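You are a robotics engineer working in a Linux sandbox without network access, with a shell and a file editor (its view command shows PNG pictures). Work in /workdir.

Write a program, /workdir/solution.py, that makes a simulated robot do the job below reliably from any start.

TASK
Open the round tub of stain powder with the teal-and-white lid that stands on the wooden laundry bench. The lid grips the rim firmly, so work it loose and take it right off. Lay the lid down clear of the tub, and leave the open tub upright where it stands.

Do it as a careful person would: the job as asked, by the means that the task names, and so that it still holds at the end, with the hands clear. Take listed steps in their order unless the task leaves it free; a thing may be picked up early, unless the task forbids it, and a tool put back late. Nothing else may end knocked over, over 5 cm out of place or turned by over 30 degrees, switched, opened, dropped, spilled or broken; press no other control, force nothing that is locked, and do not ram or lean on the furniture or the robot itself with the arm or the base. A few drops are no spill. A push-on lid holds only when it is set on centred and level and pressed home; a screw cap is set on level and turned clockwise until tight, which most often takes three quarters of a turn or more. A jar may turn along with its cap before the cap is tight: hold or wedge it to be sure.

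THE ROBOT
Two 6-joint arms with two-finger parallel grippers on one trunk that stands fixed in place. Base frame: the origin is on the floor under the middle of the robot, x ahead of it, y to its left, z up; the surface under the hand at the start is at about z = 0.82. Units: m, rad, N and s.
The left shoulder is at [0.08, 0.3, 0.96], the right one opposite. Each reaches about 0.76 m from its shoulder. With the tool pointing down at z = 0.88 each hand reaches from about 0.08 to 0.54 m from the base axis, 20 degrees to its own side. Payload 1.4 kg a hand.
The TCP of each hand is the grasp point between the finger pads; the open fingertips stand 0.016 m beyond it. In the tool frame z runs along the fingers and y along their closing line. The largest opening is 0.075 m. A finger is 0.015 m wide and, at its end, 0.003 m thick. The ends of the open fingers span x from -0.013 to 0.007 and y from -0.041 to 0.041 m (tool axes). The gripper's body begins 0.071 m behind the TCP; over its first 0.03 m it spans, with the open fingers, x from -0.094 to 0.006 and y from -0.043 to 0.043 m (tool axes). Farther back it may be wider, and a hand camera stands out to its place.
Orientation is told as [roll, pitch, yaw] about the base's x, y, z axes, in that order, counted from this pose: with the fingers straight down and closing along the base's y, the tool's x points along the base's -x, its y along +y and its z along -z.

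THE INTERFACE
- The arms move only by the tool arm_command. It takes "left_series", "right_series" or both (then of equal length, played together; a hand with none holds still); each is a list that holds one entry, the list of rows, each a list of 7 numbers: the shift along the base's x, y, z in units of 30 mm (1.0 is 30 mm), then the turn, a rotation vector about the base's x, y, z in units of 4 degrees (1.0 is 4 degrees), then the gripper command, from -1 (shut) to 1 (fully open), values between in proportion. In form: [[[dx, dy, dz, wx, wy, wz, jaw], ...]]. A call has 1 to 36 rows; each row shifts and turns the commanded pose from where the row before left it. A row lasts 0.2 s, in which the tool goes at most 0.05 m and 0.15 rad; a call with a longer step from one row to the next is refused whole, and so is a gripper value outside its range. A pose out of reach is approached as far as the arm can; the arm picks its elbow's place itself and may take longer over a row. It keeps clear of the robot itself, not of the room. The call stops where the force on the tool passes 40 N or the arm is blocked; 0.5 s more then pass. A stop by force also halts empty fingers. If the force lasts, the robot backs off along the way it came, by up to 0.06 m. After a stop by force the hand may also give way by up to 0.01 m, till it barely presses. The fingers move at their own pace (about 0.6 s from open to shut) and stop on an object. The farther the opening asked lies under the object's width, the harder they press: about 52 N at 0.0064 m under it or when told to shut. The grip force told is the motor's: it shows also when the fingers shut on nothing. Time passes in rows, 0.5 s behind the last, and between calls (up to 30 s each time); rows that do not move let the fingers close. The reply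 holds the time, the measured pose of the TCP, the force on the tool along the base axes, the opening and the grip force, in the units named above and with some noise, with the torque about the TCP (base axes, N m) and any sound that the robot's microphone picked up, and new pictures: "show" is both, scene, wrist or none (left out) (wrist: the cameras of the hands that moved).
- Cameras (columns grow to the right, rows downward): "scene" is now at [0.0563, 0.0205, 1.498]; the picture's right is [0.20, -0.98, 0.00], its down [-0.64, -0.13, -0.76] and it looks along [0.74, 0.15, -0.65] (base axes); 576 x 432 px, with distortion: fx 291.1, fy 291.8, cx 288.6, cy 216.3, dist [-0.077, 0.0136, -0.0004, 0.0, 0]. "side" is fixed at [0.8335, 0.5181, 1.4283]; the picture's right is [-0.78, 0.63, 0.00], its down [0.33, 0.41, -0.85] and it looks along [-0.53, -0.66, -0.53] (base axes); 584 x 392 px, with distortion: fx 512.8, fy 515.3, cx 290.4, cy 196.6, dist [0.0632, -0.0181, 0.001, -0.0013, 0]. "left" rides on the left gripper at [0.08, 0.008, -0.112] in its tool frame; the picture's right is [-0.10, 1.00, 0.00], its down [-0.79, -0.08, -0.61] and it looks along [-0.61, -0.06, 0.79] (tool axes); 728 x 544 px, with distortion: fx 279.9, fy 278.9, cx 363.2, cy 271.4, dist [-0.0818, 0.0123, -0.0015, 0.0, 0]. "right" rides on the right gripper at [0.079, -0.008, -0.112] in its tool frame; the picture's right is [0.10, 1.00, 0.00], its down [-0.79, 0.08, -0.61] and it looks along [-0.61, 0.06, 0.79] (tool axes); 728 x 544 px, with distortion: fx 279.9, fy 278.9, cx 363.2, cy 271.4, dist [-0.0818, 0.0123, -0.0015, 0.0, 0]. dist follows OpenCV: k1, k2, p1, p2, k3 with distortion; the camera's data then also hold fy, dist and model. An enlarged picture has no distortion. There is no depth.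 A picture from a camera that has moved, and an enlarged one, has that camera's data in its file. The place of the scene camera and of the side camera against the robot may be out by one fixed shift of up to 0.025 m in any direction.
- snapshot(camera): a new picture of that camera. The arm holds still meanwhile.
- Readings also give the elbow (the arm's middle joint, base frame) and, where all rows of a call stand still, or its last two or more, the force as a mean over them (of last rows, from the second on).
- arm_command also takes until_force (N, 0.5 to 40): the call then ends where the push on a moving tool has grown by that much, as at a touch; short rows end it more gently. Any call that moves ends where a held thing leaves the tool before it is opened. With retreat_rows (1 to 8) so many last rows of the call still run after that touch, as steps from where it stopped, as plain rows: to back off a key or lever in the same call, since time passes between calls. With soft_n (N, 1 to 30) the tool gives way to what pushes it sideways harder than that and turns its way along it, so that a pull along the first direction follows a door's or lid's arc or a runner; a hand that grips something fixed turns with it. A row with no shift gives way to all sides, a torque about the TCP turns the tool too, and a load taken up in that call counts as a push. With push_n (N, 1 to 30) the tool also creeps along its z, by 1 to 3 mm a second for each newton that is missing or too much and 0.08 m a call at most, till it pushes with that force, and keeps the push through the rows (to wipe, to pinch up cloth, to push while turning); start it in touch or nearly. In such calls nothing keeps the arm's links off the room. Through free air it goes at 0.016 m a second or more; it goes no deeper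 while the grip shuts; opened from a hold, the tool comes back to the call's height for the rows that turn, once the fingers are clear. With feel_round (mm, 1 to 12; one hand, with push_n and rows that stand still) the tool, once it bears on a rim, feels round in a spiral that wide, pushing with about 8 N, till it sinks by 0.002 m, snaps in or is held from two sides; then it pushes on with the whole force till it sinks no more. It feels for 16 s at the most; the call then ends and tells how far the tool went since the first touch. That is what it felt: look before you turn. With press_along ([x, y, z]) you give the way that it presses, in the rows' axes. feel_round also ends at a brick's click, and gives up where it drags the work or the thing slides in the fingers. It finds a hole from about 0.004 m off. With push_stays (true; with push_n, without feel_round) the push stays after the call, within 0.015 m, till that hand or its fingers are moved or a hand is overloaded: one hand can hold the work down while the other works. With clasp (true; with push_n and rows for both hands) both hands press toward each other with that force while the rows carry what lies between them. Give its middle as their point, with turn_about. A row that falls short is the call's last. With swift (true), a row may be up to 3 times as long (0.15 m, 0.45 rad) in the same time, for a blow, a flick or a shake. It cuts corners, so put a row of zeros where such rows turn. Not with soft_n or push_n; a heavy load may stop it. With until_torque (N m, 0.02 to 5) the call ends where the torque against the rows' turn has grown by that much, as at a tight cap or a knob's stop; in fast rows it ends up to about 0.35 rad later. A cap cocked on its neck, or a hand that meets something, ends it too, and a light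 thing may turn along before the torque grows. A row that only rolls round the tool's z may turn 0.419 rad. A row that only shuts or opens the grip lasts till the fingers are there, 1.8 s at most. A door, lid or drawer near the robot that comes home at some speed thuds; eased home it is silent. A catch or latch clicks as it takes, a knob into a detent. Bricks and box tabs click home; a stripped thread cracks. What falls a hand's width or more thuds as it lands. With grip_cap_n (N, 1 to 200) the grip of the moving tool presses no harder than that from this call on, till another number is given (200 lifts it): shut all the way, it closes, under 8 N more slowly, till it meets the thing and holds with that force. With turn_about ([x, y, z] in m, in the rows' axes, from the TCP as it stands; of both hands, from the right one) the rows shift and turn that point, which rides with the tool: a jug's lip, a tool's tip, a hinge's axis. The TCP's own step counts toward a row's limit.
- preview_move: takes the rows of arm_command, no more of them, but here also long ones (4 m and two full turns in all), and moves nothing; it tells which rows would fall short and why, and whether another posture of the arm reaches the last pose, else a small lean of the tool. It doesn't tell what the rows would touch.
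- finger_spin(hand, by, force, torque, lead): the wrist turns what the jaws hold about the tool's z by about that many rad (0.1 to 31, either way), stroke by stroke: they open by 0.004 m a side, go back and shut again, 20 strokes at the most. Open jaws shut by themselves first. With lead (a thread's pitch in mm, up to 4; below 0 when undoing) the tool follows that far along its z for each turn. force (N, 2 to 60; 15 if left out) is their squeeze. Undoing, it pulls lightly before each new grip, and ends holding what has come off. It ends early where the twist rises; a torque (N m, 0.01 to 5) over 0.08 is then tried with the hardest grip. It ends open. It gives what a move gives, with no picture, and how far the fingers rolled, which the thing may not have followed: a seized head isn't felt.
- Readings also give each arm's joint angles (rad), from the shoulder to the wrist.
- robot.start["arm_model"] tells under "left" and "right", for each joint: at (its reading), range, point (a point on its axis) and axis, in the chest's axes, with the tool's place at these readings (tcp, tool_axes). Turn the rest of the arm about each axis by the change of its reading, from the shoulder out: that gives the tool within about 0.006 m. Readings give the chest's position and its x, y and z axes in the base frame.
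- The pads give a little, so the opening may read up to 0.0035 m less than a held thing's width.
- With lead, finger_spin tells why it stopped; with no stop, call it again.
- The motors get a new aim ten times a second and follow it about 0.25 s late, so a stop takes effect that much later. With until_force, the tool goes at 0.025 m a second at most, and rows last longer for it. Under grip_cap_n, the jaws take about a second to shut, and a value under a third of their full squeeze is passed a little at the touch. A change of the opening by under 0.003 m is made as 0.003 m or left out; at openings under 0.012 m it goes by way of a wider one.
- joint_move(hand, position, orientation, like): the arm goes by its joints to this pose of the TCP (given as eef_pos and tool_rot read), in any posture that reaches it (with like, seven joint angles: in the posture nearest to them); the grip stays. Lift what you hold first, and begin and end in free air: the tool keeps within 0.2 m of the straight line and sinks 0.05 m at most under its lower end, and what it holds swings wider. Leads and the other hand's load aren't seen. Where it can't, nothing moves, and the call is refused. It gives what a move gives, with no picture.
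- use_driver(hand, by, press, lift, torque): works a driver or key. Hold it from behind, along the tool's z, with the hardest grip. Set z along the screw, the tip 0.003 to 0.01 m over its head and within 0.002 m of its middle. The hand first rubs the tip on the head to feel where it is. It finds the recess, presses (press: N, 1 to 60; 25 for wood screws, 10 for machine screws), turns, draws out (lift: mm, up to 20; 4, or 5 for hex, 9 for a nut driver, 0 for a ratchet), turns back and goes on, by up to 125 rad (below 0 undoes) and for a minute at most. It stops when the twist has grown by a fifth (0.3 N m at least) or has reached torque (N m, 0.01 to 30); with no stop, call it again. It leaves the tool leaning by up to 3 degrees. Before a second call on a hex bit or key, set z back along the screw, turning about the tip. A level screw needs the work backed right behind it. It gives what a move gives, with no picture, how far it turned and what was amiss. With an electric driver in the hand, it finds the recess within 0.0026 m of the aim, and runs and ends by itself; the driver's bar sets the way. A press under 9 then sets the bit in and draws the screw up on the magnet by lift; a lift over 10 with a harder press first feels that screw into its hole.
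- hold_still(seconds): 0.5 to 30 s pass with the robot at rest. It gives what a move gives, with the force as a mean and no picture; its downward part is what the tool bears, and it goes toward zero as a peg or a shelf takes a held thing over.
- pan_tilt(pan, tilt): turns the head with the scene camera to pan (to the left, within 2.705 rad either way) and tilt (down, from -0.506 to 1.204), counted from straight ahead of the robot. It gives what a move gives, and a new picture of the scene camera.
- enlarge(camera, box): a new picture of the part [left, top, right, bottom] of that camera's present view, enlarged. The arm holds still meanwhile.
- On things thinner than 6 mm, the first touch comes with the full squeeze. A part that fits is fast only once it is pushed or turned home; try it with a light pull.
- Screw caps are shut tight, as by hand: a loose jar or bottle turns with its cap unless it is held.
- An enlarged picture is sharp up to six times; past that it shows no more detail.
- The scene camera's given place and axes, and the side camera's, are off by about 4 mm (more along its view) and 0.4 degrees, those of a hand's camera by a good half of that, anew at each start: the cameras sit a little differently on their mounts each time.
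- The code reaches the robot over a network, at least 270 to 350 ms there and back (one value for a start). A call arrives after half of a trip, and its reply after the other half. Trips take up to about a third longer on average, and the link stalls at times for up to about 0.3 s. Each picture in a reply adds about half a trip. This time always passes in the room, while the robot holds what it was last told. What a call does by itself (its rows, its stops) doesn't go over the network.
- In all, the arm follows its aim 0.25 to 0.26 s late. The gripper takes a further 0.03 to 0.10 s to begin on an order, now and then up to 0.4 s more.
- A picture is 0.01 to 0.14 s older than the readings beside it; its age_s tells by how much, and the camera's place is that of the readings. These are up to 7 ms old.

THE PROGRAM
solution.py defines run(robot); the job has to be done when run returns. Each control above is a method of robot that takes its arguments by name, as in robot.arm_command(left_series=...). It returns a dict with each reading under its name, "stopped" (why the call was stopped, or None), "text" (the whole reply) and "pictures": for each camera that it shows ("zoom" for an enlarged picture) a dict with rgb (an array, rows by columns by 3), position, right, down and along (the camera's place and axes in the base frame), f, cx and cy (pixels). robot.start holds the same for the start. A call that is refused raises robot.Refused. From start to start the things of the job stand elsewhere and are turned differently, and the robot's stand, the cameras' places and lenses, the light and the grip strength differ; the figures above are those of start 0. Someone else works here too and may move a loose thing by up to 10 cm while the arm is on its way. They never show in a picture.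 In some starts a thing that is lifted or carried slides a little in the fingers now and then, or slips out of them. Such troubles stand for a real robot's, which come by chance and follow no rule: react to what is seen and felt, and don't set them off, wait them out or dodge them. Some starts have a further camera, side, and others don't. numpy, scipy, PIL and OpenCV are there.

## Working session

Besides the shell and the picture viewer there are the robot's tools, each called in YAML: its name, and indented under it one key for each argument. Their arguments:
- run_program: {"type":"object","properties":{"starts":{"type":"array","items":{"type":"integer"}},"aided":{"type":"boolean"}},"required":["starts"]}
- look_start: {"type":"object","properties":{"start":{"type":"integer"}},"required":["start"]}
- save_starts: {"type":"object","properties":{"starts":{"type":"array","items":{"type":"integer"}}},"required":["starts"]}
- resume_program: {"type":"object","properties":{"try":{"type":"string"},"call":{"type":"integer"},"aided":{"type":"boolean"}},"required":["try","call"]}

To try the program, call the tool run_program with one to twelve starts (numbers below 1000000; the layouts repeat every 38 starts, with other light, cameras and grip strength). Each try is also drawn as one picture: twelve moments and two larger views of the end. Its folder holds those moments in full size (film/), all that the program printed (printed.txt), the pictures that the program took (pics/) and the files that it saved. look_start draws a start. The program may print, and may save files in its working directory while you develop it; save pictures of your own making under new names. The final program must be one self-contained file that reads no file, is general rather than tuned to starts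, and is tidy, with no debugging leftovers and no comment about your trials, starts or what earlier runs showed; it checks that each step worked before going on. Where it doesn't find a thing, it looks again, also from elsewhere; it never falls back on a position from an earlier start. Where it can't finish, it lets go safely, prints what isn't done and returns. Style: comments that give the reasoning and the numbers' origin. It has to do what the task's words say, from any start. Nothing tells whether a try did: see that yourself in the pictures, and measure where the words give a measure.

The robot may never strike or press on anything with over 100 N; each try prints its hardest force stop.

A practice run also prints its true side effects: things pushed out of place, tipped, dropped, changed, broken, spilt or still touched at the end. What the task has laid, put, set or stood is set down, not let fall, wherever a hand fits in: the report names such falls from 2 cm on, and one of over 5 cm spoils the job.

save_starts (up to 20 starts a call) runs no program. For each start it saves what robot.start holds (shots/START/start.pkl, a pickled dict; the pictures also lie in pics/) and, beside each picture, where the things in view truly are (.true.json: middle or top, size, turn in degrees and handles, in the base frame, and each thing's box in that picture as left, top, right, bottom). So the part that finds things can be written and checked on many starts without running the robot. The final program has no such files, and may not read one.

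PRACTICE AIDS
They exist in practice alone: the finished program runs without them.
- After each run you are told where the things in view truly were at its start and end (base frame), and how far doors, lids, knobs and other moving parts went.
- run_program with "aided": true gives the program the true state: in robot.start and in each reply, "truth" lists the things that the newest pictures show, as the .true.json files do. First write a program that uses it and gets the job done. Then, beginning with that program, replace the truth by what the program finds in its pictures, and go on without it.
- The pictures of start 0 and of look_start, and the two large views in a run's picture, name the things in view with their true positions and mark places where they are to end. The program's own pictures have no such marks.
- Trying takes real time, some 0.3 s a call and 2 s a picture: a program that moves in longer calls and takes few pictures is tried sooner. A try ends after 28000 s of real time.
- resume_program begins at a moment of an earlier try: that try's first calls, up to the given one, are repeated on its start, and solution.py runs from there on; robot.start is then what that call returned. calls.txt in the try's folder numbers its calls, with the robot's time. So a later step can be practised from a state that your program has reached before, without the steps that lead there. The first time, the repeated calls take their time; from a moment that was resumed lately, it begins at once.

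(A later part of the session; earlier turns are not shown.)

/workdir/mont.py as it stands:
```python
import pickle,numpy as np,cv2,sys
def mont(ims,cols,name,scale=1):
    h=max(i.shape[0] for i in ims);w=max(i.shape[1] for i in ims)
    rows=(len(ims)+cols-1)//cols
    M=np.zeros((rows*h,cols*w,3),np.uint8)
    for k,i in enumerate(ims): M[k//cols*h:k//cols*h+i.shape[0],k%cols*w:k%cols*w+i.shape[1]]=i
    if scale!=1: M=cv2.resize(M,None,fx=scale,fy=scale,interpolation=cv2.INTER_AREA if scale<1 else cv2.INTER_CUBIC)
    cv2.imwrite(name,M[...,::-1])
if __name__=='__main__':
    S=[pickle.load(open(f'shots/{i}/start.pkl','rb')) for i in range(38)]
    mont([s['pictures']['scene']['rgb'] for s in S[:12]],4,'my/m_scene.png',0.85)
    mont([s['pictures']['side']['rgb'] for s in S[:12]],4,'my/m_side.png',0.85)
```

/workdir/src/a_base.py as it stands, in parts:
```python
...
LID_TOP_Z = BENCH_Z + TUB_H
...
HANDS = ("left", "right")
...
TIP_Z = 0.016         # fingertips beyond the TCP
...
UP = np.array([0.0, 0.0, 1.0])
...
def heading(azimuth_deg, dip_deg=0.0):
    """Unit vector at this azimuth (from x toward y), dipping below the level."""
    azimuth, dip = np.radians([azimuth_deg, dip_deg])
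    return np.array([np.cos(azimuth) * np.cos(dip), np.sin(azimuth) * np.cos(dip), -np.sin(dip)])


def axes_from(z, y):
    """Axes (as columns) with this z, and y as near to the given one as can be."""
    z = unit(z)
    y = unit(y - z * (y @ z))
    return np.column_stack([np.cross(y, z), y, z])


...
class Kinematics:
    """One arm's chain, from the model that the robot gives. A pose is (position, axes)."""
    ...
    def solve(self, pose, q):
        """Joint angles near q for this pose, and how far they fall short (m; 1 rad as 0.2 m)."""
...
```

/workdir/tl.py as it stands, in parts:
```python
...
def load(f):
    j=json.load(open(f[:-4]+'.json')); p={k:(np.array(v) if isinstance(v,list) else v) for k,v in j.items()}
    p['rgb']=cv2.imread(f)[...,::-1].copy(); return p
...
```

```bash
cd /workdir && cat t_plan.py tl.py; cat > r0.py <<'EOF'
import pickle, numpy as np
exec(open('src/a_base.py').read())
s = pickle.load(open('shots/0/start.pkl','rb'))
k = Kinematics(s,'right')
print(k.low,k.high,k.zero); print(np.round(k.points,3)); print(np.round(k.axes,2)); print(k.tcp)
import json,glob
for i in range(38):
    s = pickle.load(open(f'shots/{i}/start.pkl','rb'))
    t = json.load(open(glob.glob(f'shots/{i}/pics/*scene*.true.json')[0]))
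    t = t if isinstance(t,list) else t.get('things',t)
    print(i, [ (x['name'][:10], np.round(x['centre'][:2],2).tolist()) for x in t if x['name']!='lid'], s['chest position'])
EOF
python3 r0.py
```

```text
import pickle,sys,time
for f in('a_base','b_rig','d_plan'): exec(open(f'src/{f}.py').read())
np.set_printoptions(precision=2,suppress=True,linewidth=200)
s=pickle.load(open('shots/0/start.pkl','rb'))
K={h:Kinematics(s,h) for h in HANDS}
print(K['left'].low,K['left'].high)
for PRY_SKEW_DEG,PRY_DIP_DEG in ((45,6),(35,6),(30,3),(20,0)):
  print(PRY_SKEW_DEG,PRY_DIP_DEG)
  for x in (0.36,0.43,0.5,0.57,0.63,0.72):
    o=[]
    for y in (0,0.08,0.16,-0.25):
        t=time.time();top=np.array([x,y,LID_TOP_Z]);st=choose_stance(K,top)
        o.append(f'{st.push_deg:4d}/{st.prop_skew_deg} {st.margin(K,top):5.2f}')
    print(x,*o,sep=' | ')
print(time.time()-t)
import json,glob,pickle,sys,time
for f in sorted(glob.glob('src/[a-d]*.py')): exec(open(f).read())
from mont import mont
np.set_printoptions(precision=2,suppress=True,linewidth=200)
def load(f):
    j=json.load(open(f[:-4]+'.json')); p={k:(np.array(v) if isinstance(v,list) else v) for k,v in j.items()}
    p['rgb']=cv2.imread(f)[...,::-1].copy(); return p
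def draw(p,sc=2,half=150):
    im=cv2.resize(p['rgb'],None,fx=sc,fy=sc,interpolation=cv2.INTER_CUBIC)
    D=DEBUG
    for px,n,o,f in zip(D['pixels'],D['normals'],D['offsets'],D['found']):
        c=(0,255,0) if f and abs(o)<1.2 else (255,255,0) if f else (255,0,0)
        cv2.circle(im,tuple(np.round((px+0.5)*sc-0.5).astype(int).tolist()),1,c,-1)
    m=np.clip((D['pixels'].min(0)+D['pixels'].max(0))/2,half,[728-half,544-half]).astype(int)
    return im[(m[1]-half)*sc:(m[1]+half)*sc,(m[0]-half)*sc:(m[0]+half)*sc].copy()
[-2.58309 -1.53589  0.03491 -1.53589  0.03491 -2.05949] [3.01942 2.05949 3.05433 1.53589 3.10669 2.05949] [-0.00436  0.46705  1.62734  1.03742  1.56416 -0.00454]
[[ 0.06  -0.3    0.919]
 [ 0.08  -0.3    0.96 ]
 [ 0.199 -0.301  1.196]
 [ 0.441 -0.302  1.125]
 [ 0.481 -0.302  1.051]
 [ 0.442 -0.301  1.016]]
[[ 0.    0.    1.  ]
 [ 0.    1.    0.  ]
 [ 0.    1.    0.  ]
 [ 0.    1.    0.  ]
 [-1.    0.   -0.01]
 [ 0.01  0.01 -1.  ]]
[ 0.3994 -0.3006  0.8844]
0 [('stain powd', [0.53, 0.08]), ('rack light', [0.69, -0.37]), ('rack down ', [0.72, -0.37]), ('drying rac', [0.73, -0.38]), ('plastic ha', [0.76, 0.44]), ('rack stop ', [0.74, -0.37]), ('fan swing ', [0.72, -0.45]), ('fan remote', [0.73, -0.46]), ('rack up bu', [0.77, -0.37]), ('fan speed ', [0.74, -0.46]), ('sponge', [0.67, -0.56])] [0.0, -0.0, 0.96]
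1 [('stain powd', [0.52, 0.03]), ('plastic ha', [0.77, 0.47]), ('drying rac', [0.8, -0.34]), ('sponge', [0.76, -0.53]), ('fan remote', [0.81, -0.43])] [-0.0001, -0.0, 0.9599]
2 [('stain powd', [0.54, -0.01]), ('rack light', [0.75, -0.3]), ('plastic ha', [0.74, 0.51]), ('rack down ', [0.77, -0.3]), ('fan swing ', [0.78, -0.38]), ('drying rac', [0.79, -0.3]), ('rack stop ', [0.8, -0.29]), ('sponge', [0.75, -0.49]), ('fan remote', [0.8, -0.39]), ('fan speed ', [0.81, -0.38]), ('rack up bu', [0.82, -0.29]), ('fan remote', [0.83, -0.38])] [0.0001, -0.0, 0.96]
3 [('stain powd', [0.56, -0.01]), ('rack light', [0.76, -0.35]), ('rack down ', [0.78, -0.35]), ('plastic ha', [0.79, 0.46]), ('drying rac', [0.8, -0.36]), ('rack stop ', [0.8, -0.35]), ('sponge', [0.75, -0.54]), ('fan remote', [0.8, -0.44])] [0.0, 0.0, 0.96]
4 [('stain powd', [0.58, -0.13]), ('drying rac', [0.72, -0.42]), ('fan swing ', [0.69, -0.5]), ('fan remote', [0.71, -0.51]), ('fan speed ', [0.72, -0.5]), ('sponge', [0.64, -0.6]), ('plastic ha', [0.83, 0.38]), ('fan remote', [0.74, -0.51])] [-0.0002, 0.0, 0.9601]
5 [('stain powd', [0.46, 0.08]), ('rack light', [0.71, -0.28]), ('rack down ', [0.73, -0.27]), ('plastic ha', [0.7, 0.54]), ('fan swing ', [0.74, -0.35]), ('sponge', [0.71, -0.47]), ('drying rac', [0.75, -0.28]), ('rack stop ', [0.76, -0.27]), ('fan remote', [0.76, -0.36]), ('fan speed ', [0.77, -0.35]), ('rack up bu', [0.78, -0.26]), ('fan remote', [0.79, -0.35])] [0.0001, -0.0001, 0.9601]
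6 [('stain powd', [0.61, -0.12]), ('rack light', [0.72, -0.44]), ('rack down ', [0.75, -0.44]), ('drying rac', [0.76, -0.44]), ('rack stop ', [0.77, -0.44]), ('fan swing ', [0.74, -0.52]), ('rack up bu', [0.8, -0.44]), ('plastic ha', [0.86, 0.36]), ('fan remote', [0.76, -0.53]), ('fan speed ', [0.77, -0.52]), ('sponge', [0.69, -0.62])] [-0.0001, 0.0001, 0.96]
7 [('stain powd', [0.61, 0.16]), ('plastic ha', [0.77, 0.47]), ('rack light', [0.77, -0.34]), ('rack down ', [0.8, -0.34]), ('drying rac', [0.81, -0.34]), ('rack stop ', [0.82, -0.33]), ('fan swing ', [0.8, -0.42]), ('sponge', [0.77, -0.53]), ('fan remote', [0.82, -0.43])] [0.0, -0.0, 0.9601]
8 [('stain powd', [0.55, -0.09]), ('plastic ha', [0.85, 0.39]), ('drying rac', [0.79, -0.43]), ('fan remote', [0.79, -0.51])] [-0.0001, 0.0, 0.9601]
9 [('stain powd', [0.46, -0.05]), ('rack light', [0.73, -0.39]), ('plastic ha', [0.78, 0.42]), ('rack down ', [0.76, -0.39]), ('drying rac', [0.77, -0.4]), ('rack stop ', [0.78, -0.39]), ('fan swing ', [0.76, -0.47]), ('rack up bu', [0.81, -0.38]), ('fan remote', [0.78, -0.48]), ('sponge', [0.72, -0.58]), ('fan remote', [0.81, -0.47])] [-0.0001, 0.0001, 0.9601]
10 [('stain powd', [0.56, 0.16]), ('rack light', [0.78, -0.34]), ('plastic ha', [0.81, 0.47]), ('rack down ', [0.8, -0.34]), ('drying rac', [0.82, -0.35]), ('fan swing ', [0.81, -0.42]), ('rack stop ', [0.83, -0.34]), ('sponge', [0.77, -0.53]), ('fan remote', [0.82, -0.43])] [-0.0, 0.0001, 0.9601]
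11 [('stain powd', [0.55, 0.14]), ('rack light', [0.69, -0.4]), ('rack down ', [0.71, -0.39]), ('plastic ha', [0.75, 0.42]), ('drying rac', [0.73, -0.4]), ('rack stop ', [0.74, -0.39]), ('fan swing ', [0.72, -0.48]), ('rack up bu', [0.76, -0.39]), ('fan remote', [0.73, -0.48]), ('fan speed ', [0.74, -0.48]), ('sponge', [0.68, -0.58]), ('fan remote', [0.77, -0.48])] [0.0, -0.0001, 0.9598]
12 [('stain powd', [0.43, -0.12]), ('drying rac', [0.69, -0.47]), ('plastic ha', [0.79, 0.34]), ('fan swing ', [0.67, -0.55]), ('fan remote', [0.68, -0.56]), ('fan speed ', [0.69, -0.55]), ('fan remote', [0.72, -0.55]), ('sponge', [0.61, -0.65]), ('sock', [0.82, -0.36])] [0.0001, -0.0, 0.9598]
13 [('stain powd', [0.62, -0.07]), ('plastic ha', [0.81, 0.4]), ('drying rac', [0.77, -0.42]), ('fan remote', [0.77, -0.5]), ('sponge', [0.72, -0.6])] [0.0001, -0.0001, 0.96]
14 [('stain powd', [0.58, -0.06]), ('rack light', [0.74, -0.32]), ('plastic ha', [0.74, 0.5]), ('rack down ', [0.76, -0.31]), ('drying rac', [0.78, -0.32]), ('fan swing ', [0.77, -0.39]), ('rack stop ', [0.79, -0.31]), ('sponge', [0.74, -0.51]), ('fan remote', [0.79, -0.4]), ('fan speed ', [0.8, -0.39]), ('rack up bu', [0.81, -0.3]), ('fan remote', [0.82, -0.39])] [-0.0, 0.0, 0.9599]
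15 [('stain powd', [0.53, 0.05]), ('rack light', [0.68, -0.39]), ('rack down ', [0.71, -0.38]), ('drying rac', [0.72, -0.39]), ('rack stop ', [0.73, -0.38]), ('plastic ha', [0.77, 0.42]), ('rack up bu', [0.76, -0.38]), ('fan remote', [0.72, -0.48]), ('sponge', [0.66, -0.58])] [0.0, -0.0001, 0.9599]
16 [('stain powd', [0.46, -0.02]), ('rack light', [0.63, -0.4]), ('rack down ', [0.66, -0.4]), ('drying rac', [0.67, -0.41]), ('rack stop ', [0.68, -0.4]), ('fan swing ', [0.65, -0.48]), ('rack up bu', [0.71, -0.4]), ('fan remote', [0.67, -0.5]), ('fan speed ', [0.68, -0.49]), ('plastic ha', [0.78, 0.4]), ('sponge', [0.6, -0.59]), ('fan remote', [0.7, -0.49]), ('sock', [0.81, -0.3]), ('peg jaw', [0.72, -0.61]), ('clothes pe', [0.71, -0.61])] [-0.0, -0.0, 0.9599]
17 [('stain powd', [0.5, -0.03]), ('rack light', [0.72, -0.38]), ('plastic ha', [0.77, 0.43]), ('rack down ', [0.75, -0.38]), ('drying rac', [0.76, -0.39]), ('fan remote', [0.77, -0.47]), ('fan speed ', [0.78, -0.47]), ('sponge', [0.71, -0.58]), ('fan remote', [0.8, -0.47])] [-0.0001, -0.0002, 0.9597]
18 [('stain powd', [0.45, 0.16]), ('rack light', [0.69, -0.33]), ('rack down ', [0.72, -0.32]), ('plastic ha', [0.71, 0.48]), ('drying rac', [0.73, -0.33]), ('fan swing ', [0.72, -0.41]), ('rack stop ', [0.74, -0.32]), ('fan remote', [0.74, -0.42]), ('sponge', [0.69, -0.52]), ('fan speed ', [0.75, -0.41]), ('rack up bu', [0.77, -0.32]), ('fan remote', [0.77, -0.41])] [-0.0002, -0.0001, 0.96]
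19 [('stain powd', [0.53, -0.14]), ('rack light', [0.7, -0.51]), ('rack down ', [0.72, -0.51]), ('drying rac', [0.74, -0.52]), ('plastic ha', [0.85, 0.29]), ('rack stop ', [0.74, -0.51]), ('rack up bu', [0.77, -0.51]), ('fan swing ', [0.71, -0.59])] [0.0, 0.0001, 0.9599]
20 [('stain powd', [0.58, -0.05]), ('rack light', [0.7, -0.42]), ('rack down ', [0.72, -0.42]), ('drying rac', [0.74, -0.42]), ('fan remote', [0.73, -0.51]), ('sponge', [0.66, -0.6]), ('plastic ha', [0.84, 0.38]), ('fan remote', [0.76, -0.51])] [0.0001, 0.0001, 0.9601]
21 [('stain powd', [0.56, -0.15]), ('plastic ha', [0.75, 0.4]), ('drying rac', [0.74, -0.42]), ('fan remote', [0.74, -0.5]), ('sponge', [0.68, -0.6])] [0.0003, 0.0003, 0.9601]
22 [('stain powd', [0.62, 0.0]), ('drying rac', [0.72, -0.44]), ('fan remote', [0.71, -0.52]), ('sponge', [0.64, -0.62]), ('plastic ha', [0.84, 0.37])] [0.0, 0.0, 0.9601]
23 [('stain powd', [0.55, 0.09]), ('rack light', [0.72, -0.38]), ('rack down ', [0.74, -0.38]), ('plastic ha', [0.79, 0.43]), ('drying rac', [0.76, -0.39]), ('rack stop ', [0.77, -0.38]), ('fan swing ', [0.75, -0.46]), ('rack up bu', [0.8, -0.38]), ('fan remote', [0.76, -0.47]), ('fan speed ', [0.77, -0.47]), ('sponge', [0.7, -0.57]), ('fan remote', [0.8, -0.47])] [-0.0002, 0.0002, 0.9599]
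24 [('stain powd', [0.56, 0.04]), ('rack light', [0.73, -0.37]), ('plastic ha', [0.77, 0.44]), ('rack down ', [0.76, -0.37]), ('drying rac', [0.77, -0.38]), ('rack stop ', [0.78, -0.37]), ('fan swing ', [0.76, -0.45]), ('rack up bu', [0.81, -0.36]), ('fan remote', [0.78, -0.46]), ('fan speed ', [0.79, -0.45]), ('sponge', [0.72, -0.56])] [-0.0, -0.0, 0.9601]
25 [('stain powd', [0.54, 0.08]), ('rack light', [0.74, -0.41]), ('rack down ', [0.76, -0.41]), ('drying rac', [0.78, -0.42]), ('rack stop ', [0.79, -0.41]), ('plastic ha', [0.85, 0.39]), ('fan swing ', [0.76, -0.5]), ('rack up bu', [0.81, -0.41]), ('fan remote', [0.78, -0.5]), ('sponge', [0.71, -0.6]), ('fan speed ', [0.78, -0.5])] [0.0001, 0.0, 0.96]
26 [('stain powd', [0.55, -0.06]), ('rack light', [0.7, -0.53]), ('rack down ', [0.72, -0.53]), ('drying rac', [0.74, -0.54]), ('rack stop ', [0.75, -0.53]), ('plastic ha', [0.88, 0.26]), ('rack up bu', [0.77, -0.53]), ('fan swing ', [0.72, -0.61])] [-0.0002, 0.0001, 0.96]
27 [('stain powd', [0.63, 0.15]), ('rack light', [0.73, -0.38]), ('rack down ', [0.76, -0.38]), ('drying rac', [0.77, -0.39]), ('rack stop ', [0.78, -0.38]), ('sponge', [0.7, -0.57]), ('fan remote', [0.77, -0.47]), ('plastic ha', [0.84, 0.43]), ('fan speed ', [0.78, -0.46]), ('rack up bu', [0.8, -0.38]), ('fan remote', [0.8, -0.47])] [-0.0, 0.0001, 0.96]
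28 [('stain powd', [0.46, -0.0]), ('plastic ha', [0.8, 0.39]), ('drying rac', [0.76, -0.42]), ('rack up bu', [0.79, -0.41]), ('fan remote', [0.75, -0.51]), ('sponge', [0.69, -0.61]), ('fan remote', [0.79, -0.5])] [-0.0001, 0.0, 0.9599]
29 [('stain powd', [0.57, 0.12]), ('rack light', [0.73, -0.31]), ('rack down ', [0.76, -0.31]), ('plastic ha', [0.76, 0.5]), ('fan swing ', [0.77, -0.39]), ('drying rac', [0.78, -0.31]), ('rack stop ', [0.78, -0.3]), ('sponge', [0.73, -0.5]), ('fan remote', [0.78, -0.4]), ('fan speed ', [0.79, -0.39]), ('rack up bu', [0.81, -0.3]), ('fan remote', [0.82, -0.39])] [0.0001, -0.0003, 0.9599]
30 [('stain powd', [0.48, -0.08]), ('plastic ha', [0.85, 0.31]), ('fan swing ', [0.7, -0.57]), ('fan remote', [0.72, -0.58]), ('fan speed ', [0.73, -0.57])] [0.0, -0.0001, 0.9599]
31 [('stain powd', [0.56, -0.02]), ('drying rac', [0.79, -0.39]), ('sponge', [0.72, -0.57]), ('plastic ha', [0.85, 0.43]), ('fan remote', [0.79, -0.47])] [-0.0, 0.0, 0.9599]
32 [('stain powd', [0.5, -0.06]), ('plastic ha', [0.76, 0.47]), ('rack light', [0.76, -0.35]), ('rack down ', [0.78, -0.34]), ('drying rac', [0.8, -0.35]), ('rack stop ', [0.8, -0.34]), ('sponge', [0.76, -0.54]), ('fan remote', [0.8, -0.43]), ('rack up bu', [0.83, -0.34]), ('fan speed ', [0.81, -0.42])] [-0.0001, 0.0001, 0.96]
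33 [('stain powd', [0.48, -0.16]), ('drying rac', [0.69, -0.5]), ('plastic ha', [0.8, 0.31]), ('rack up bu', [0.72, -0.49]), ('fan swing ', [0.67, -0.58]), ('fan remote', [0.68, -0.59]), ('fan speed ', [0.69, -0.58]), ('fan remote', [0.72, -0.58]), ('sponge', [0.61, -0.68])] [0.0, -0.0002, 0.9601]
34 [('stain powd', [0.51, -0.09]), ('plastic ha', [0.82, 0.39]), ('drying rac', [0.76, -0.43]), ('rack stop ', [0.77, -0.42]), ('fan swing ', [0.75, -0.5]), ('rack up bu', [0.8, -0.42]), ('fan remote', [0.76, -0.51]), ('fan speed ', [0.77, -0.51]), ('sponge', [0.7, -0.61])] [-0.0, -0.0, 0.96]
35 [('stain powd', [0.53, -0.08]), ('plastic ha', [0.86, 0.33]), ('drying rac', [0.78, -0.48]), ('fan swing ', [0.76, -0.55])] [-0.0, 0.0001, 0.9601]
36 [('stain powd', [0.46, 0.09]), ('plastic ha', [0.74, 0.45]), ('rack light', [0.74, -0.36]), ('rack down ', [0.77, -0.36]), ('drying rac', [0.78, -0.36]), ('rack stop ', [0.79, -0.36]), ('rack up bu', [0.82, -0.35]), ('fan remote', [0.79, -0.45]), ('sponge', [0.74, -0.56])] [-0.0001, 0.0001, 0.96]
37 [('stain powd', [0.59, -0.02]), ('rack light', [0.77, -0.41]), ('plastic ha', [0.83, 0.4]), ('drying rac', [0.81, -0.41]), ('fan swing ', [0.8, -0.49])] [-0.0001, -0.0001, 0.9601]
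```

```bash
cd /workdir && cat > r1.py <<'EOF'
import pickle, numpy as np
exec(open('src/a_base.py').read())
np.set_printoptions(precision=2,suppress=True,linewidth=220)
s = pickle.load(open('shots/0/start.pkl','rb'))
K={h:Kinematics(s,h) for h in HANDS}
def prier(top,push,roll,up):
    z=heading(push,-up); axes=axes_from(z,roll*UP)
    tcp=top-heading(push)*0.051-UP*0.02-z*TIP_Z
    q,miss=K['right'].solve((tcp,axes),np.array([0.3,0.8,1.8,-1.0,1.0,1.6*roll]))
    if miss>1e-3: q,miss=K['right'].solve((tcp,axes),q)
    return q,miss
print('prier right: j4 margin / elbow / j5 ; nose-up 6')
for roll in (1,-1):
  print('roll',roll)
  for x in (0.38,0.43,0.5,0.57,0.63,0.70):
    for y in (-0.15,0,0.15):
        o=[]
        for push in (40,50,60,70,80,90):
            q,m=prier(np.array([x,y,LID_TOP_Z]),push,roll,6)
            o.append(f'{push}: {q[3]+1.536:4.2f} {q[2]:4.2f} {q[4]:4.2f}' if m<2e-3 else f'{push}: {"--":14s}')
        print(f'{x:.2f} {y:5.2f}',*o,sep=' | ')
EOF
python3 r1.py
```

```text
prier right: j4 margin / elbow / j5 ; nose-up 6
roll 1
0.38 -0.15 | 40: --             | 50: --             | 60: --             | 70: --             | 80: --             | 90: --            
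0.38  0.00 | 40: --             | 50: --             | 60: --             | 70: --             | 80: --             | 90: --            
0.38  0.15 | 40: --             | 50: --             | 60: --             | 70: --             | 80: --             | 90: 0.02 1.96 0.55
0.43 -0.15 | 40: --             | 50: --             | 60: --             | 70: --             | 80: --             | 90: --            
0.43  0.00 | 40: --             | 50: --             | 60: --             | 70: --             | 80: --             | 90: --            
0.43  0.15 | 40: --             | 50: --             | 60: --             | 70: 0.01 2.10 0.93 | 80: 0.08 1.93 0.70 | 90: 0.14 1.72 0.49
0.50 -0.15 | 40: --             | 50: --             | 60: --             | 70: --             | 80: --             | 90: --            
0.50  0.00 | 40: --             | 50: --             | 60: --             | 70: --             | 80: --             | 90: --            
0.50  0.15 | 40: 0.03 2.11 1.62 | 50: 0.07 2.06 1.34 | 60: 0.12 1.95 1.09 | 70: 0.19 1.79 0.85 | 80: 0.27 1.59 0.63 | 90: 0.34 1.31 0.43
0.57 -0.15 | 40: --             | 50: --             | 60: --             | 70: --             | 80: --             | 90: --            
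0.57  0.00 | 40: --             | 50: 0.04 2.06 0.94 | 60: 0.11 1.89 0.71 | 70: 0.17 1.67 0.50 | 80: 0.19 1.39 0.32 | 90: --            
0.57  0.15 | 40: 0.20 1.84 1.51 | 50: 0.25 1.76 1.25 | 60: 0.32 1.62 1.01 | 70: 0.40 1.41 0.78 | 80: 0.52 1.12 0.58 | 90: 0.70 0.58 0.39
0.63 -0.15 | 40: 0.07 1.98 0.80 | 50: 0.14 1.78 0.58 | 60: 0.18 1.53 0.39 | 70: 0.13 1.17 0.22 | 80: --             | 90: --            
0.63  0.00 | 40: 0.15 1.91 1.15 | 50: 0.22 1.75 0.91 | 60: 0.31 1.55 0.69 | 70: 0.39 1.27 0.48 | 80: 0.47 0.84 0.30 | 90: --            
0.63  0.15 | 40: 0.37 1.56 1.44 | 50: 0.43 1.44 1.19 | 60: 0.52 1.25 0.96 | 70: 0.66 0.94 0.74 | 80: --             | 90: --            
0.70 -0.15 | 40: 0.31 1.59 0.81 | 50: 0.40 1.35 0.60 | 60: 0.50 0.99 0.41 | 70: --             | 80: --             | 90: --            
0.70  0.00 | 40: 0.38 1.52 1.11 | 50: 0.47 1.32 0.88 | 60: 0.60 1.01 0.67 | 70: 0.94 0.24 0.47 | 80: --             | 90: --            
0.70  0.15 | 40: 0.62 1.11 1.37 | 50: 0.72 0.90 1.14 | 60: 1.01 0.30 0.91 | 70: --             | 80: --             | 90: --            
roll -1
0.38 -0.15 | 40: --             | 50: --             | 60: --             | 70: --             | 80: --             | 90: --            
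0.38  0.00 | 40: --             | 50: --             | 60: --             | 70: --             | 80: --             | 90: --            
0.38  0.15 | 40: --             | 50: --             | 60: --             | 70: --             | 80: --             | 90: --            
0.43 -0.15 | 40: --             | 50: --             | 60: --             | 70: --             | 80: --             | 90: --            
0.43  0.00 | 40: --             | 50: --             | 60: --             | 70: --             | 80: --             | 90: --            
0.43  0.15 | 40: --             | 50: --             | 60: --             | 70: --             | 80: --             | 90: --            
0.50 -0.15 | 40: --             | 50: --             | 60: --             | 70: --             | 80: --             | 90: --            
0.50  0.00 | 40: --             | 50: --             | 60: --             | 70: --             | 80: --             | 90: --            
0.50  0.15 | 40: 0.07 2.05 1.83 | 50: 0.04 2.11 1.56 | 60: 0.03 2.12 1.28 | 70: 0.04 2.07 1.01 | 80: 0.07 1.97 0.75 | 90: 0.09 1.81 0.51
0.57 -0.15 | 40: --             | 50: --             | 60: --             | 70: --             | 80: --             | 90: --            
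0.57  0.00 | 40: --             | 50: --             | 60: --             | 70: --             | 80: --             | 90: --            
0.57  0.15 | 40: 0.21 1.82 1.71 | 50: 0.19 1.87 1.44 | 60: 0.19 1.85 1.18 | 70: 0.21 1.77 0.92 | 80: 0.25 1.64 0.67 | 90: 0.28 1.43 0.45
0.63 -0.15 | 40: --             | 50: --             | 60: --             | 70: --             | 80: --             | 90: --            
0.63  0.00 | 40: 0.07 2.05 1.34 | 50: 0.08 2.01 1.07 | 60: 0.11 1.92 0.81 | 70: 0.14 1.77 0.57 | 80: 0.13 1.56 0.35 | 90: --            
0.63  0.15 | 40: 0.36 1.58 1.62 | 50: 0.34 1.61 1.36 | 60: 0.35 1.57 1.10 | 70: 0.39 1.46 0.86 | 80: 0.45 1.27 0.62 | 90: 0.51 0.96 0.41
0.70 -0.15 | 40: 0.14 1.91 0.96 | 50: 0.17 1.79 0.71 | 60: 0.19 1.61 0.47 | 70: 0.15 1.33 0.27 | 80: 0.01 0.24 0.12 | 90: --            
0.70  0.00 | 40: 0.28 1.72 1.28 | 50: 0.29 1.66 1.02 | 60: 0.33 1.54 0.77 | 70: 0.38 1.34 0.54 | 80: 0.41 1.02 0.33 | 90: --            
0.70  0.15 | 40: 0.57 1.20 1.53 | 50: 0.56 1.21 1.28 | 60: 0.59 1.13 1.04 | 70: 0.67 0.94 0.80 | 80: 0.86 0.47 0.57 | 90: --            
```

```bash
cd /workdir && ls runs; cat e9.py e10.py; for d in runs/016* runs/017* runs/018* runs/019*; do echo == $d; cut -c1-260 $d/printed.txt | head -70; done
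```

```text
003_start0
004_start0
005_start0
006_start0
007_start0
008_start0
009_start0
010_start0
011_start0
012_start0
013_start1
013_start2
013_start3
013_start4
013_start5
013_start6
014_start1
014_start4
015_start4
015_start6
016_start6
017_start1
017_start4
018_start1
019_start0


class Job:
    def __init__(self, robot):
        self.rig = Rig(robot)
        self.stance, self.seen = None, {}

    def placed(self, poses):
        out = {}
        for hand, (tcp, axes) in poses.items():
            top, axis = self.seen[hand]
            tilt = turn(np.cross(UP, axis))
            out[hand] = top + tilt @ tcp, tilt @ axes
        return out

    def sight(self, hand, reach, with_lid=True):
        top, axis, share = find_tub(self.rig.picture(hand), *self.seen[hand], reach, with_lid)
        if share < 0.68:
            raise Trouble(f"the {hand} camera does not see the tub")
        self.seen[hand] = top, axis


def run(robot):
    job = Job(robot); rig = job.rig
    top = find_lid(robot.start["pictures"]["scene"], LID_TOP_Z)
    st = job.stance = choose_stance(rig.kin, top)
    print(top, st.prier, st.push_deg, st.prop_skew_deg)
    rig.go({h: (rig.pose(h)[0] + [0.02, 0, 0.07], rig.pose(h)[1]) for h in HANDS})
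    so = st.standoffs()
    rig.move({h: rig.solve(h, (top + so[h][0] + 0.12 * UP, so[h][1]), st.postures[h]) for h in HANDS}, {st.prier: PRY_GAP})
    rig.go({h: (top + so[h][0] + 0.012 * UP, so[h][1]) for h in HANDS})
    for h in HANDS:
        job.seen[h] = top, UP
        job.sight(h, 0.045)
    rig.go(job.placed(st.poses(0.022)), step=0.015)
    for h in HANDS: job.sight(h, 0.02)
    rig.go(job.placed(st.poses(0.006)), step=0.008, within=0.002)
    for h in HANDS: job.sight(h, 0.02)
    hold = {h: rig.solve(h, pose) for h, pose in job.placed(st.poses(0)).items()}
    rig.move({h: rig.aim[h] + hold[h] - rig.joints(h) for h in HANDS}, step=0.004)
    def press(N, gap, D=0, **kw):
        aims = {}
        for h, (force, at) in st.loads(N, gap).items():
            q = hold[h]
            if h == st.prier:
                tcp, axes = rig.kin[h].pose(q)
                force = force - D * UP
                q = rig.solve(h, (tcp + axes @ (st.pry_point(PRY_GAP) - at), axes), q)
            aims[h] = q + rig.kin[h].wind_up(q, force, at)
        rig.move(aims, {st.prier: gap}, **kw)
    for N in (7, 16):
        press(N, PRY_GAP, step=0.008)
    tips(job, st.prier)
    z0 = rig.pose(st.prier)[0][2]
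    for D in (2, 4, 6, 8, 10, 12, 14, 16, 18, 20):
        press(N, PRY_GAP, D, step=0.008, rest=2)
        log(rig, f'D{D}', [st.prier])
        if D % 4 == 0: tips(job, st.prier)
        if rig.pose(st.prier)[0][2] < z0 - 0.03: break
    tips(job, st.prier)


class Job:
    def __init__(self, robot):
        self.rig = Rig(robot)
        self.stance, self.seen = None, {}

    def placed(self, poses):
        out = {}
        for hand, (tcp, axes) in poses.items():
            top, axis = self.seen[hand]
            tilt = turn(np.cross(UP, axis))
            out[hand] = top + tilt @ tcp, tilt @ axes
        return out

    def sight(self, hand, reach, with_lid=True):
        top, axis, share = find_tub(self.rig.picture(hand), *self.seen[hand], reach, with_lid)
        if share < 0.68:
            raise Trouble(f"the {hand} camera does not see the tub")
        self.seen[hand] = top, axis


def run(robot):
    job = Job(robot); rig = job.rig
    top = find_lid(robot.start["pictures"]["scene"], LID_TOP_Z)
    st = job.stance = choose_stance(rig.kin, top)
    print(top, st.prier, st.push_deg, st.prop_skew_deg)
    rig.go({h: (rig.pose(h)[0] + [0.02, 0, 0.07], rig.pose(h)[1]) for h in HANDS})
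    so = st.standoffs()
    rig.move({h: rig.solve(h, (top + so[h][0] + 0.12 * UP, so[h][1]), st.postures[h]) for h in HANDS}, {st.prier: PRY_GAP})
    rig.go({h: (top + so[h][0] + 0.012 * UP, so[h][1]) for h in HANDS})
    for h in HANDS:
        job.seen[h] = top, UP
        job.sight(h, 0.045)
    rig.go(job.placed(st.poses(0.022)), step=0.015)
    for h in HANDS: job.sight(h, 0.02)
    rig.go(job.placed(st.poses(0.006)), step=0.008, within=0.002)
    for h in HANDS: job.sight(h, 0.02)
    hold = {h: rig.solve(h, pose) for h, pose in job.placed(st.poses(0)).items()}
    rig.move({h: rig.aim[h] + hold[h] - rig.joints(h) for h in HANDS}, step=0.004)
    def press(N, gap, D=0, **kw):
        aims = {}
        for h, (force, at) in st.loads(N, gap).items():
            q = hold[h]
            if h == st.prop: force = -N * st.push - D * UP
            if h == st.prier:
                tcp, axes = rig.kin[h].pose(q)
                q = rig.solve(h, (tcp + axes @ (st.pry_point(PRY_GAP) - at), axes), q)
            aims[h] = q + rig.kin[h].wind_up(q, force, at)
        rig.move(aims, {st.prier: gap}, **kw)
    for N in (7, 16):
        press(N, PRY_GAP, step=0.008)
    z0 = rig.pose(st.prop)[0][2]
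    tips(job, st.prop)
    for D in (2, 4, 6, 8, 10, 12, 14, 16, 18, 20):
        press(N, PRY_GAP, D, step=0.008, rest=2)
        log(rig, f'D{D}', [st.prop])
        if D % 4 == 0: tips(job, st.prop)
        if rig.pose(st.prop)[0][2] < z0 - 0.016: break
    tips(job, st.prop)
    robot.enlarge(camera=st.prier, box=[320,195,410,262])
    robot.enlarge(camera=st.prop, box=[420,210,540,300])
== runs/016_start6
t: 32.8
left_eef_pos: [0.6389, -0.0694, 0.9153]
left_tool_rot: [-1.352, 0.377, 0.419]
left_contact_force: [7.4, 19.2, -2.1]
left_wrist_torque: [0.07, -0.06, 0.06]
left_finger_gap: 0.0023
left_grasp_force: 0.0
left_joint angles: [0.34, 1.386, 0.0, 0.637, -0.136, 0.703, 1.712]
left_elbow: [0.3232, 0.2069, 1.0092]
right_eef_pos: [0.5882, -0.1509, 0.9106]
right_tool_rot: [0.199, -1.278, 0.792]
right_contact_force: [-8.7, -18.6, 3.8]
right_wrist_torque: [-0.06, -0.3, -0.4]
right_finger_gap: 0.0752
right_grasp_force: 1.1
right_joint angles: [0.052, 0.63, 0.0, 1.77, -0.361, 0.679, -0.314]
right_elbow: [0.2349, -0.2909, 1.1731]
left joints allow a turn about the tool's z of: [3.665, -0.349]
right joints allow a turn about the tool's z of: [2.269, -1.745]
chest position: [-0.0001, 0.0001, 0.96]
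chest axes: [[1.0, 0.0, 0.0], [0.0, 1.0, 0.0], [0.0, 0.0, 1.0]]
head pan, tilt: [0.188, 1.005]
34.2 [0.6389, -0.0694, 0.9153] [0.34, 1.386, 0.0, 0.637, -0.136, 0.703, 1.712] [7.2, 18.7, -1.2]
35.7 [0.6389, -0.0694, 0.9153] [0.34, 1.386, 0.0, 0.637, -0.136, 0.703, 1.712] [8.5, 18.9, -1.3]
37.2 [0.6389, -0.0694, 0.9153] [0.34, 1.386, 0.0, 0.637, -0.136, 0.703, 1.712] [7.3, 18.0, -1.7]
38.7 [0.6389, -0.0694, 0.9153] [0.34, 1.386, 0.0, 0.637, -0.136, 0.703, 1.712] [6.5, 18.9, -1.8]
40.0 [0.6389, -0.0694, 0.9153] [0.34, 1.386, 0.0, 0.637, -0.136, 0.703, 1.712] [7.4, 19.2, -1.7]
41.5 [0.6389, -0.0694, 0.9153] [0.34, 1.386, 0.0, 0.637, -0.136, 0.703, 1.712] [6.9, 18.5, -2.0]
43.0 [0.6389, -0.0694, 0.9153] [0.34, 1.386, 0.0, 0.637, -0.136, 0.703, 1.712] [7.1, 18.7, -1.7]
44.5 [0.6389, -0.0694, 0.9153] [0.34, 1.386, 0.0, 0.637, -0.136, 0.703, 1.712] [7.6, 18.1, -0.8]
45.8 [0.6389, -0.0694, 0.9153] [0.34, 1.386, 0.0, 0.637, -0.136, 0.703, 1.712] [6.6, 18.6, -1.3]
47.3 [0.6389, -0.0694, 0.9153] [0.34, 1.386, 0.0, 0.637, -0.136, 0.703, 1.712] [7.0, 18.1, -2.4]
48.8 [0.6389, -0.0694, 0.9153] [0.34, 1.386, 0.0, 0.637, -0.136, 0.703, 1.712] [6.9, 18.3, -1.4]
50.4 [0.6389, -0.0694, 0.9153] [0.34, 1.386, 0.0, 0.637, -0.136, 0.703, 1.712] [7.5, 18.1, -1.6]
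51.7 [0.6389, -0.0694, 0.9153] [0.34, 1.386, 0.0, 0.637, -0.136, 0.703, 1.712] [6.6, 18.4, -1.9]
53.2 [0.6389, -0.0694, 0.9153] [0.34, 1.386, 0.0, 0.637, -0.136, 0.703, 1.712] [7.3, 18.5, -1.8]
== runs/017_start1
[0.526 0.038 0.949] right 105 15
    right q0.83 top[0.5083 0.0582 0.9614] tilt[-4.4  1.1] tips(depth,clear) (22.7,6.5) (18.8,6.7) lean 4.1 dip 6.0
D2        t31.1 r p[ 0.5231 -0.0137  0.9431] e[ 57.2 -46.1   9.8] eR[  0.3  -2.7 -13. ] F[7.6, -13.4, 0.0] gap0.0009 g0.2
D4        t32.8 r p[ 0.5184 -0.0144  0.9244] e[ 54.6 -45.7   4. ] eR[ -0.5  -1.6 -12.8] F[5.1, -15.3, 0.3] gap0.0013 g0.0
    right q0.83 top[0.5026 0.0542 0.9632] tilt[-5.6 -0.7] tips(depth,clear) (43.1,4.7) (39.1,4.8) lean 1.7 dip 10.8
D6        t35.6 r p[ 0.515  -0.015   0.9074] e[ 53.7 -45.   -0. ] eR[ -1.6  -1.6 -12.7] F[5.4, -13.8, 0.6] gap0.0013 g0.1
    right q0.87 top[0.5019 0.0541 0.9633] tilt[-5.6 -0.7] tips(depth,clear) (60.4,5.3) (56.4,5.2) lean -1.1 dip 13.6
== runs/017_start4
[ 0.606 -0.13   0.949] left 110 15
    left q0.87 top[ 0.5941 -0.1339  0.9475] tilt[ 4.1 -0.7] tips(depth,clear) (21.5,-1.5) (16.4,-1.0) lean 5.5 dip 6.6
D2        t33.5 l p[ 0.616  -0.0744  0.9188] e[75.3 62.5  4.3] eR[ 1.5 -1.8 15.2] F[4.6, 13.4, 0.8] gap0.0025 g0.0
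D4        t35.5 l p[ 0.6135 -0.0737  0.9005] e[74.5 61.8  3.8] eR[ 1.5 -2.  14.7] F[5.2, 12.1, 1.4] gap0.0023 g0.1
    left q0.77 top[ 0.596  -0.1346  0.9462] tilt[ 4.6 -0.9] tips(depth,clear) (49.0,-0.7) (44.1,-0.3) lean 4.3 dip 9.5
D6        t38.6 l p[ 0.611  -0.0728  0.878 ] e[74.4 61.  -1. ] eR[ 2.5 -2.3 15.2] F[7.2, 12.6, 1.2] gap0.0025 g0.1
    left q0.75 top[ 0.5957 -0.1243  0.9502] tilt[5.4 4.8] tips(depth,clear) (72.0,-1.1) (67.0,-1.1) lean -0.7 dip 17.2
== runs/018_start1
[0.526 0.038 0.949] right 105 15
    left q0.77 top[0.5061 0.0267 0.9662] tilt[-4.7  0.7] tips(depth,clear) (36.5,3.5) (36.5,4.5) lean 0.8 dip 14.8
D2        t30.1 l p[0.4829 0.0721 0.9344] e[ 22.   39.4 -10.8] eR[2.5 1.4 9. ] F[-5.5, 15.2, 2.7] gap0.075 g0.6
       tub [0.518, 0.035, 0.883] y76 t0 lid [0.518, 0.035, 0.944] y76 t0
D4        t32.0 l p[0.4828 0.0719 0.9337] e[27.  36.6  4. ] eR[ 1.5 -1.7  8.4] F[-5.7, 16.1, 3.9] gap0.075 g0.3
    left q0.77 top[0.5059 0.0263 0.9645] tilt[-4.4  0.6] tips(depth,clear) (36.4,3.7) (36.4,4.3) lean 0.5 dip 14.7
D6        t35.0 l p[0.4825 0.0723 0.9329] e[32.5 34.1 18.3] eR[ 0.5 -4.9  8.1] F[-2.6, 14.6, 6.8] gap0.075 g0.4
D8        t36.9 l p[0.4822 0.0721 0.9319] e[38.6 30.8 32.2] eR[-0.4 -8.1  7.6] F[-5.2, 14.3, 7.8] gap0.075 g0.4
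    left q0.78 top[0.5058 0.0265 0.9632] tilt[-4.1  0.6] tips(depth,clear) (37.0,4.0) (36.9,4.3) lean 0.2 dip 14.9
D10       t40.0 l p[0.4819 0.0722 0.9314] e[45.4 27.5 46.1] eR[ -1.4 -11.3   7.1] F[-3.8, 13.0, 7.5] gap0.075 g0.4
D12       t41.9 l p[0.4817 0.0723 0.9306] e[53.  23.9 59.3] eR[ -2.4 -14.3   6.7] F[-2.4, 13.3, 10.0] gap0.075 g0.2
    left q0.77 top[0.5051 0.0263 0.9617] tilt[-3.9  0.6] tips(depth,clear) (36.9,3.8) (36.9,4.6) lean 0.6 dip 14.9
D14       t44.9 l p[0.4812 0.0724 0.9289] e[60.9 20.2 71.1] eR[ -3.3 -17.4   6.3] F[-4.2, 13.8, 13.1] gap0.075 g0.3
       tub [0.518, 0.035, 0.883] y77 t0 lid [0.518, 0.035, 0.944] y77 t0
D16       t46.8 l p[0.4806 0.0724 0.9265] e[69.3 16.1 81.7] eR[ -4.3 -20.2   5.7] F[-5.1, 14.1, 14.8] gap0.075 g0.1
    left q0.77 top[0.5043 0.0267 0.9586] tilt[-3.2  0.4] tips(depth,clear) (38.4,3.8) (38.3,4.2) lean 0.3 dip 15.0
D18       t49.9 l p[0.4492 0.0764 0.8625] e[47.4 15.8 30.2] eR[ -0.5 -10.    5.8] F[1.2, 8.5, 5.7] gap0.075 g0.2
       tub [0.492, 0.051, 0.892] y72 t15 lid [0.486, 0.066, 0.951] y72 t15
    left q0.33 top[0.4868 0.0128 0.9636] tilt[-17.6  10. ] tips(depth,clear) (73.7,56.8) (96.4,48.4) lean -4.7 dip 40.1
== runs/019_start0
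CONF (0, -5, 0, 0.012) lean 5.0 [ 0.32  0.98  1.8  -1.42  0.58  1.65] [-8.4, -15.0, 1.9]
    right q0.59 top[0.5058 0.083  0.9602] tilt[-5.8 -0.6] tips(depth,clear) (32.0,4.6) (17.1,5.2) lean 4.8 dip -4.8
     D3 dz-1.2 Fz4.2 | D5 dz-1.8 Fz5.7 | D7 dz-3.0 Fz6.5 | D9 dz-13.0 Fz7.7
CONF (0, 8, 0, 0.06) lean -8.0 [ 0.34  0.71  1.77 -0.7   0.63  1.32] [-5.1, -13.1, 0.9]
    right q0.79 top[0.5189 0.093  0.9601] tilt[-4.2  0.4] tips(depth,clear) (27.9,8.8) (-34.3,-2.3) lean -7.8 dip 7.8
     D3 dz-1.2 Fz2.3 | D5 dz-2.3 Fz5.6 | D7 dz-3.9 Fz6.9 | D9 dz-13.3 Fz7.9
CONF (12, -3, 10, 0.012) lean 0.8 [ 0.36  0.85  1.96 -1.37  0.83  1.39] [-5.3, -13.7, 2.6]
    right q0.74 top[0.5109 0.0891 0.9612] tilt[-5.6  0.1] tips(depth,clear) (14.8,4.7) (-0.8,4.4) lean 1.8 dip -5.3
     D3 dz-1.5 Fz7.4 | D5 dz-2.0 Fz7.0 | D7 dz-2.8 Fz8.8 | D9 dz-4.8 Fz10.7 | D11 dz-5.9 Fz14.0
CONF (25, 3, -12, 0.06) lean 2.4 [ 0.43  0.69  2.1  -1.22  1.13  1.72] [-3.6, -13.3, 1.3]
    right q0.85 top[0.5133 0.0926 0.9654] tilt[-4.7 -0.2] tips(depth,clear) (36.0,4.5) (-25.1,4.8) lean 2.0 dip 3.6
     D3 dz-1.3 Fz3.2 | D5 dz-2.1 Fz3.6 | D7 dz-9.7 Fz3.9 | D9 dz-23.1 Fz8.2
Traceback (most recent call last):
  File "solution.py", line 547, in run
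    rig.go(job.placed({P: pose(*c, 0.003)[0], B: st.prop_pose(0.003)}), step=0.008, within=0.003)
    ~~~~~~^^^^^^^^^^^^^^^^^^^^^^^^^^^^^^^^^^^^^^^^^^^^^^^^^^^^^^^^^^^^^^^^^^^^^^^^^^^^^^^^^^^^^^^
  File "solution.py", line 192, in go
    goals = {hand: self.solve(hand, pose) for hand, pose in poses.items()}
                   ~~~~~~~~~~^^^^^^^^^^^^
  File "solution.py", line 151, in solve
    raise Trouble(f"the {hand} arm cannot reach {np.round(pose[0], 3)}")
<run_path>.Trouble: the right arm cannot reach [0.498 0.014 0.928]
```

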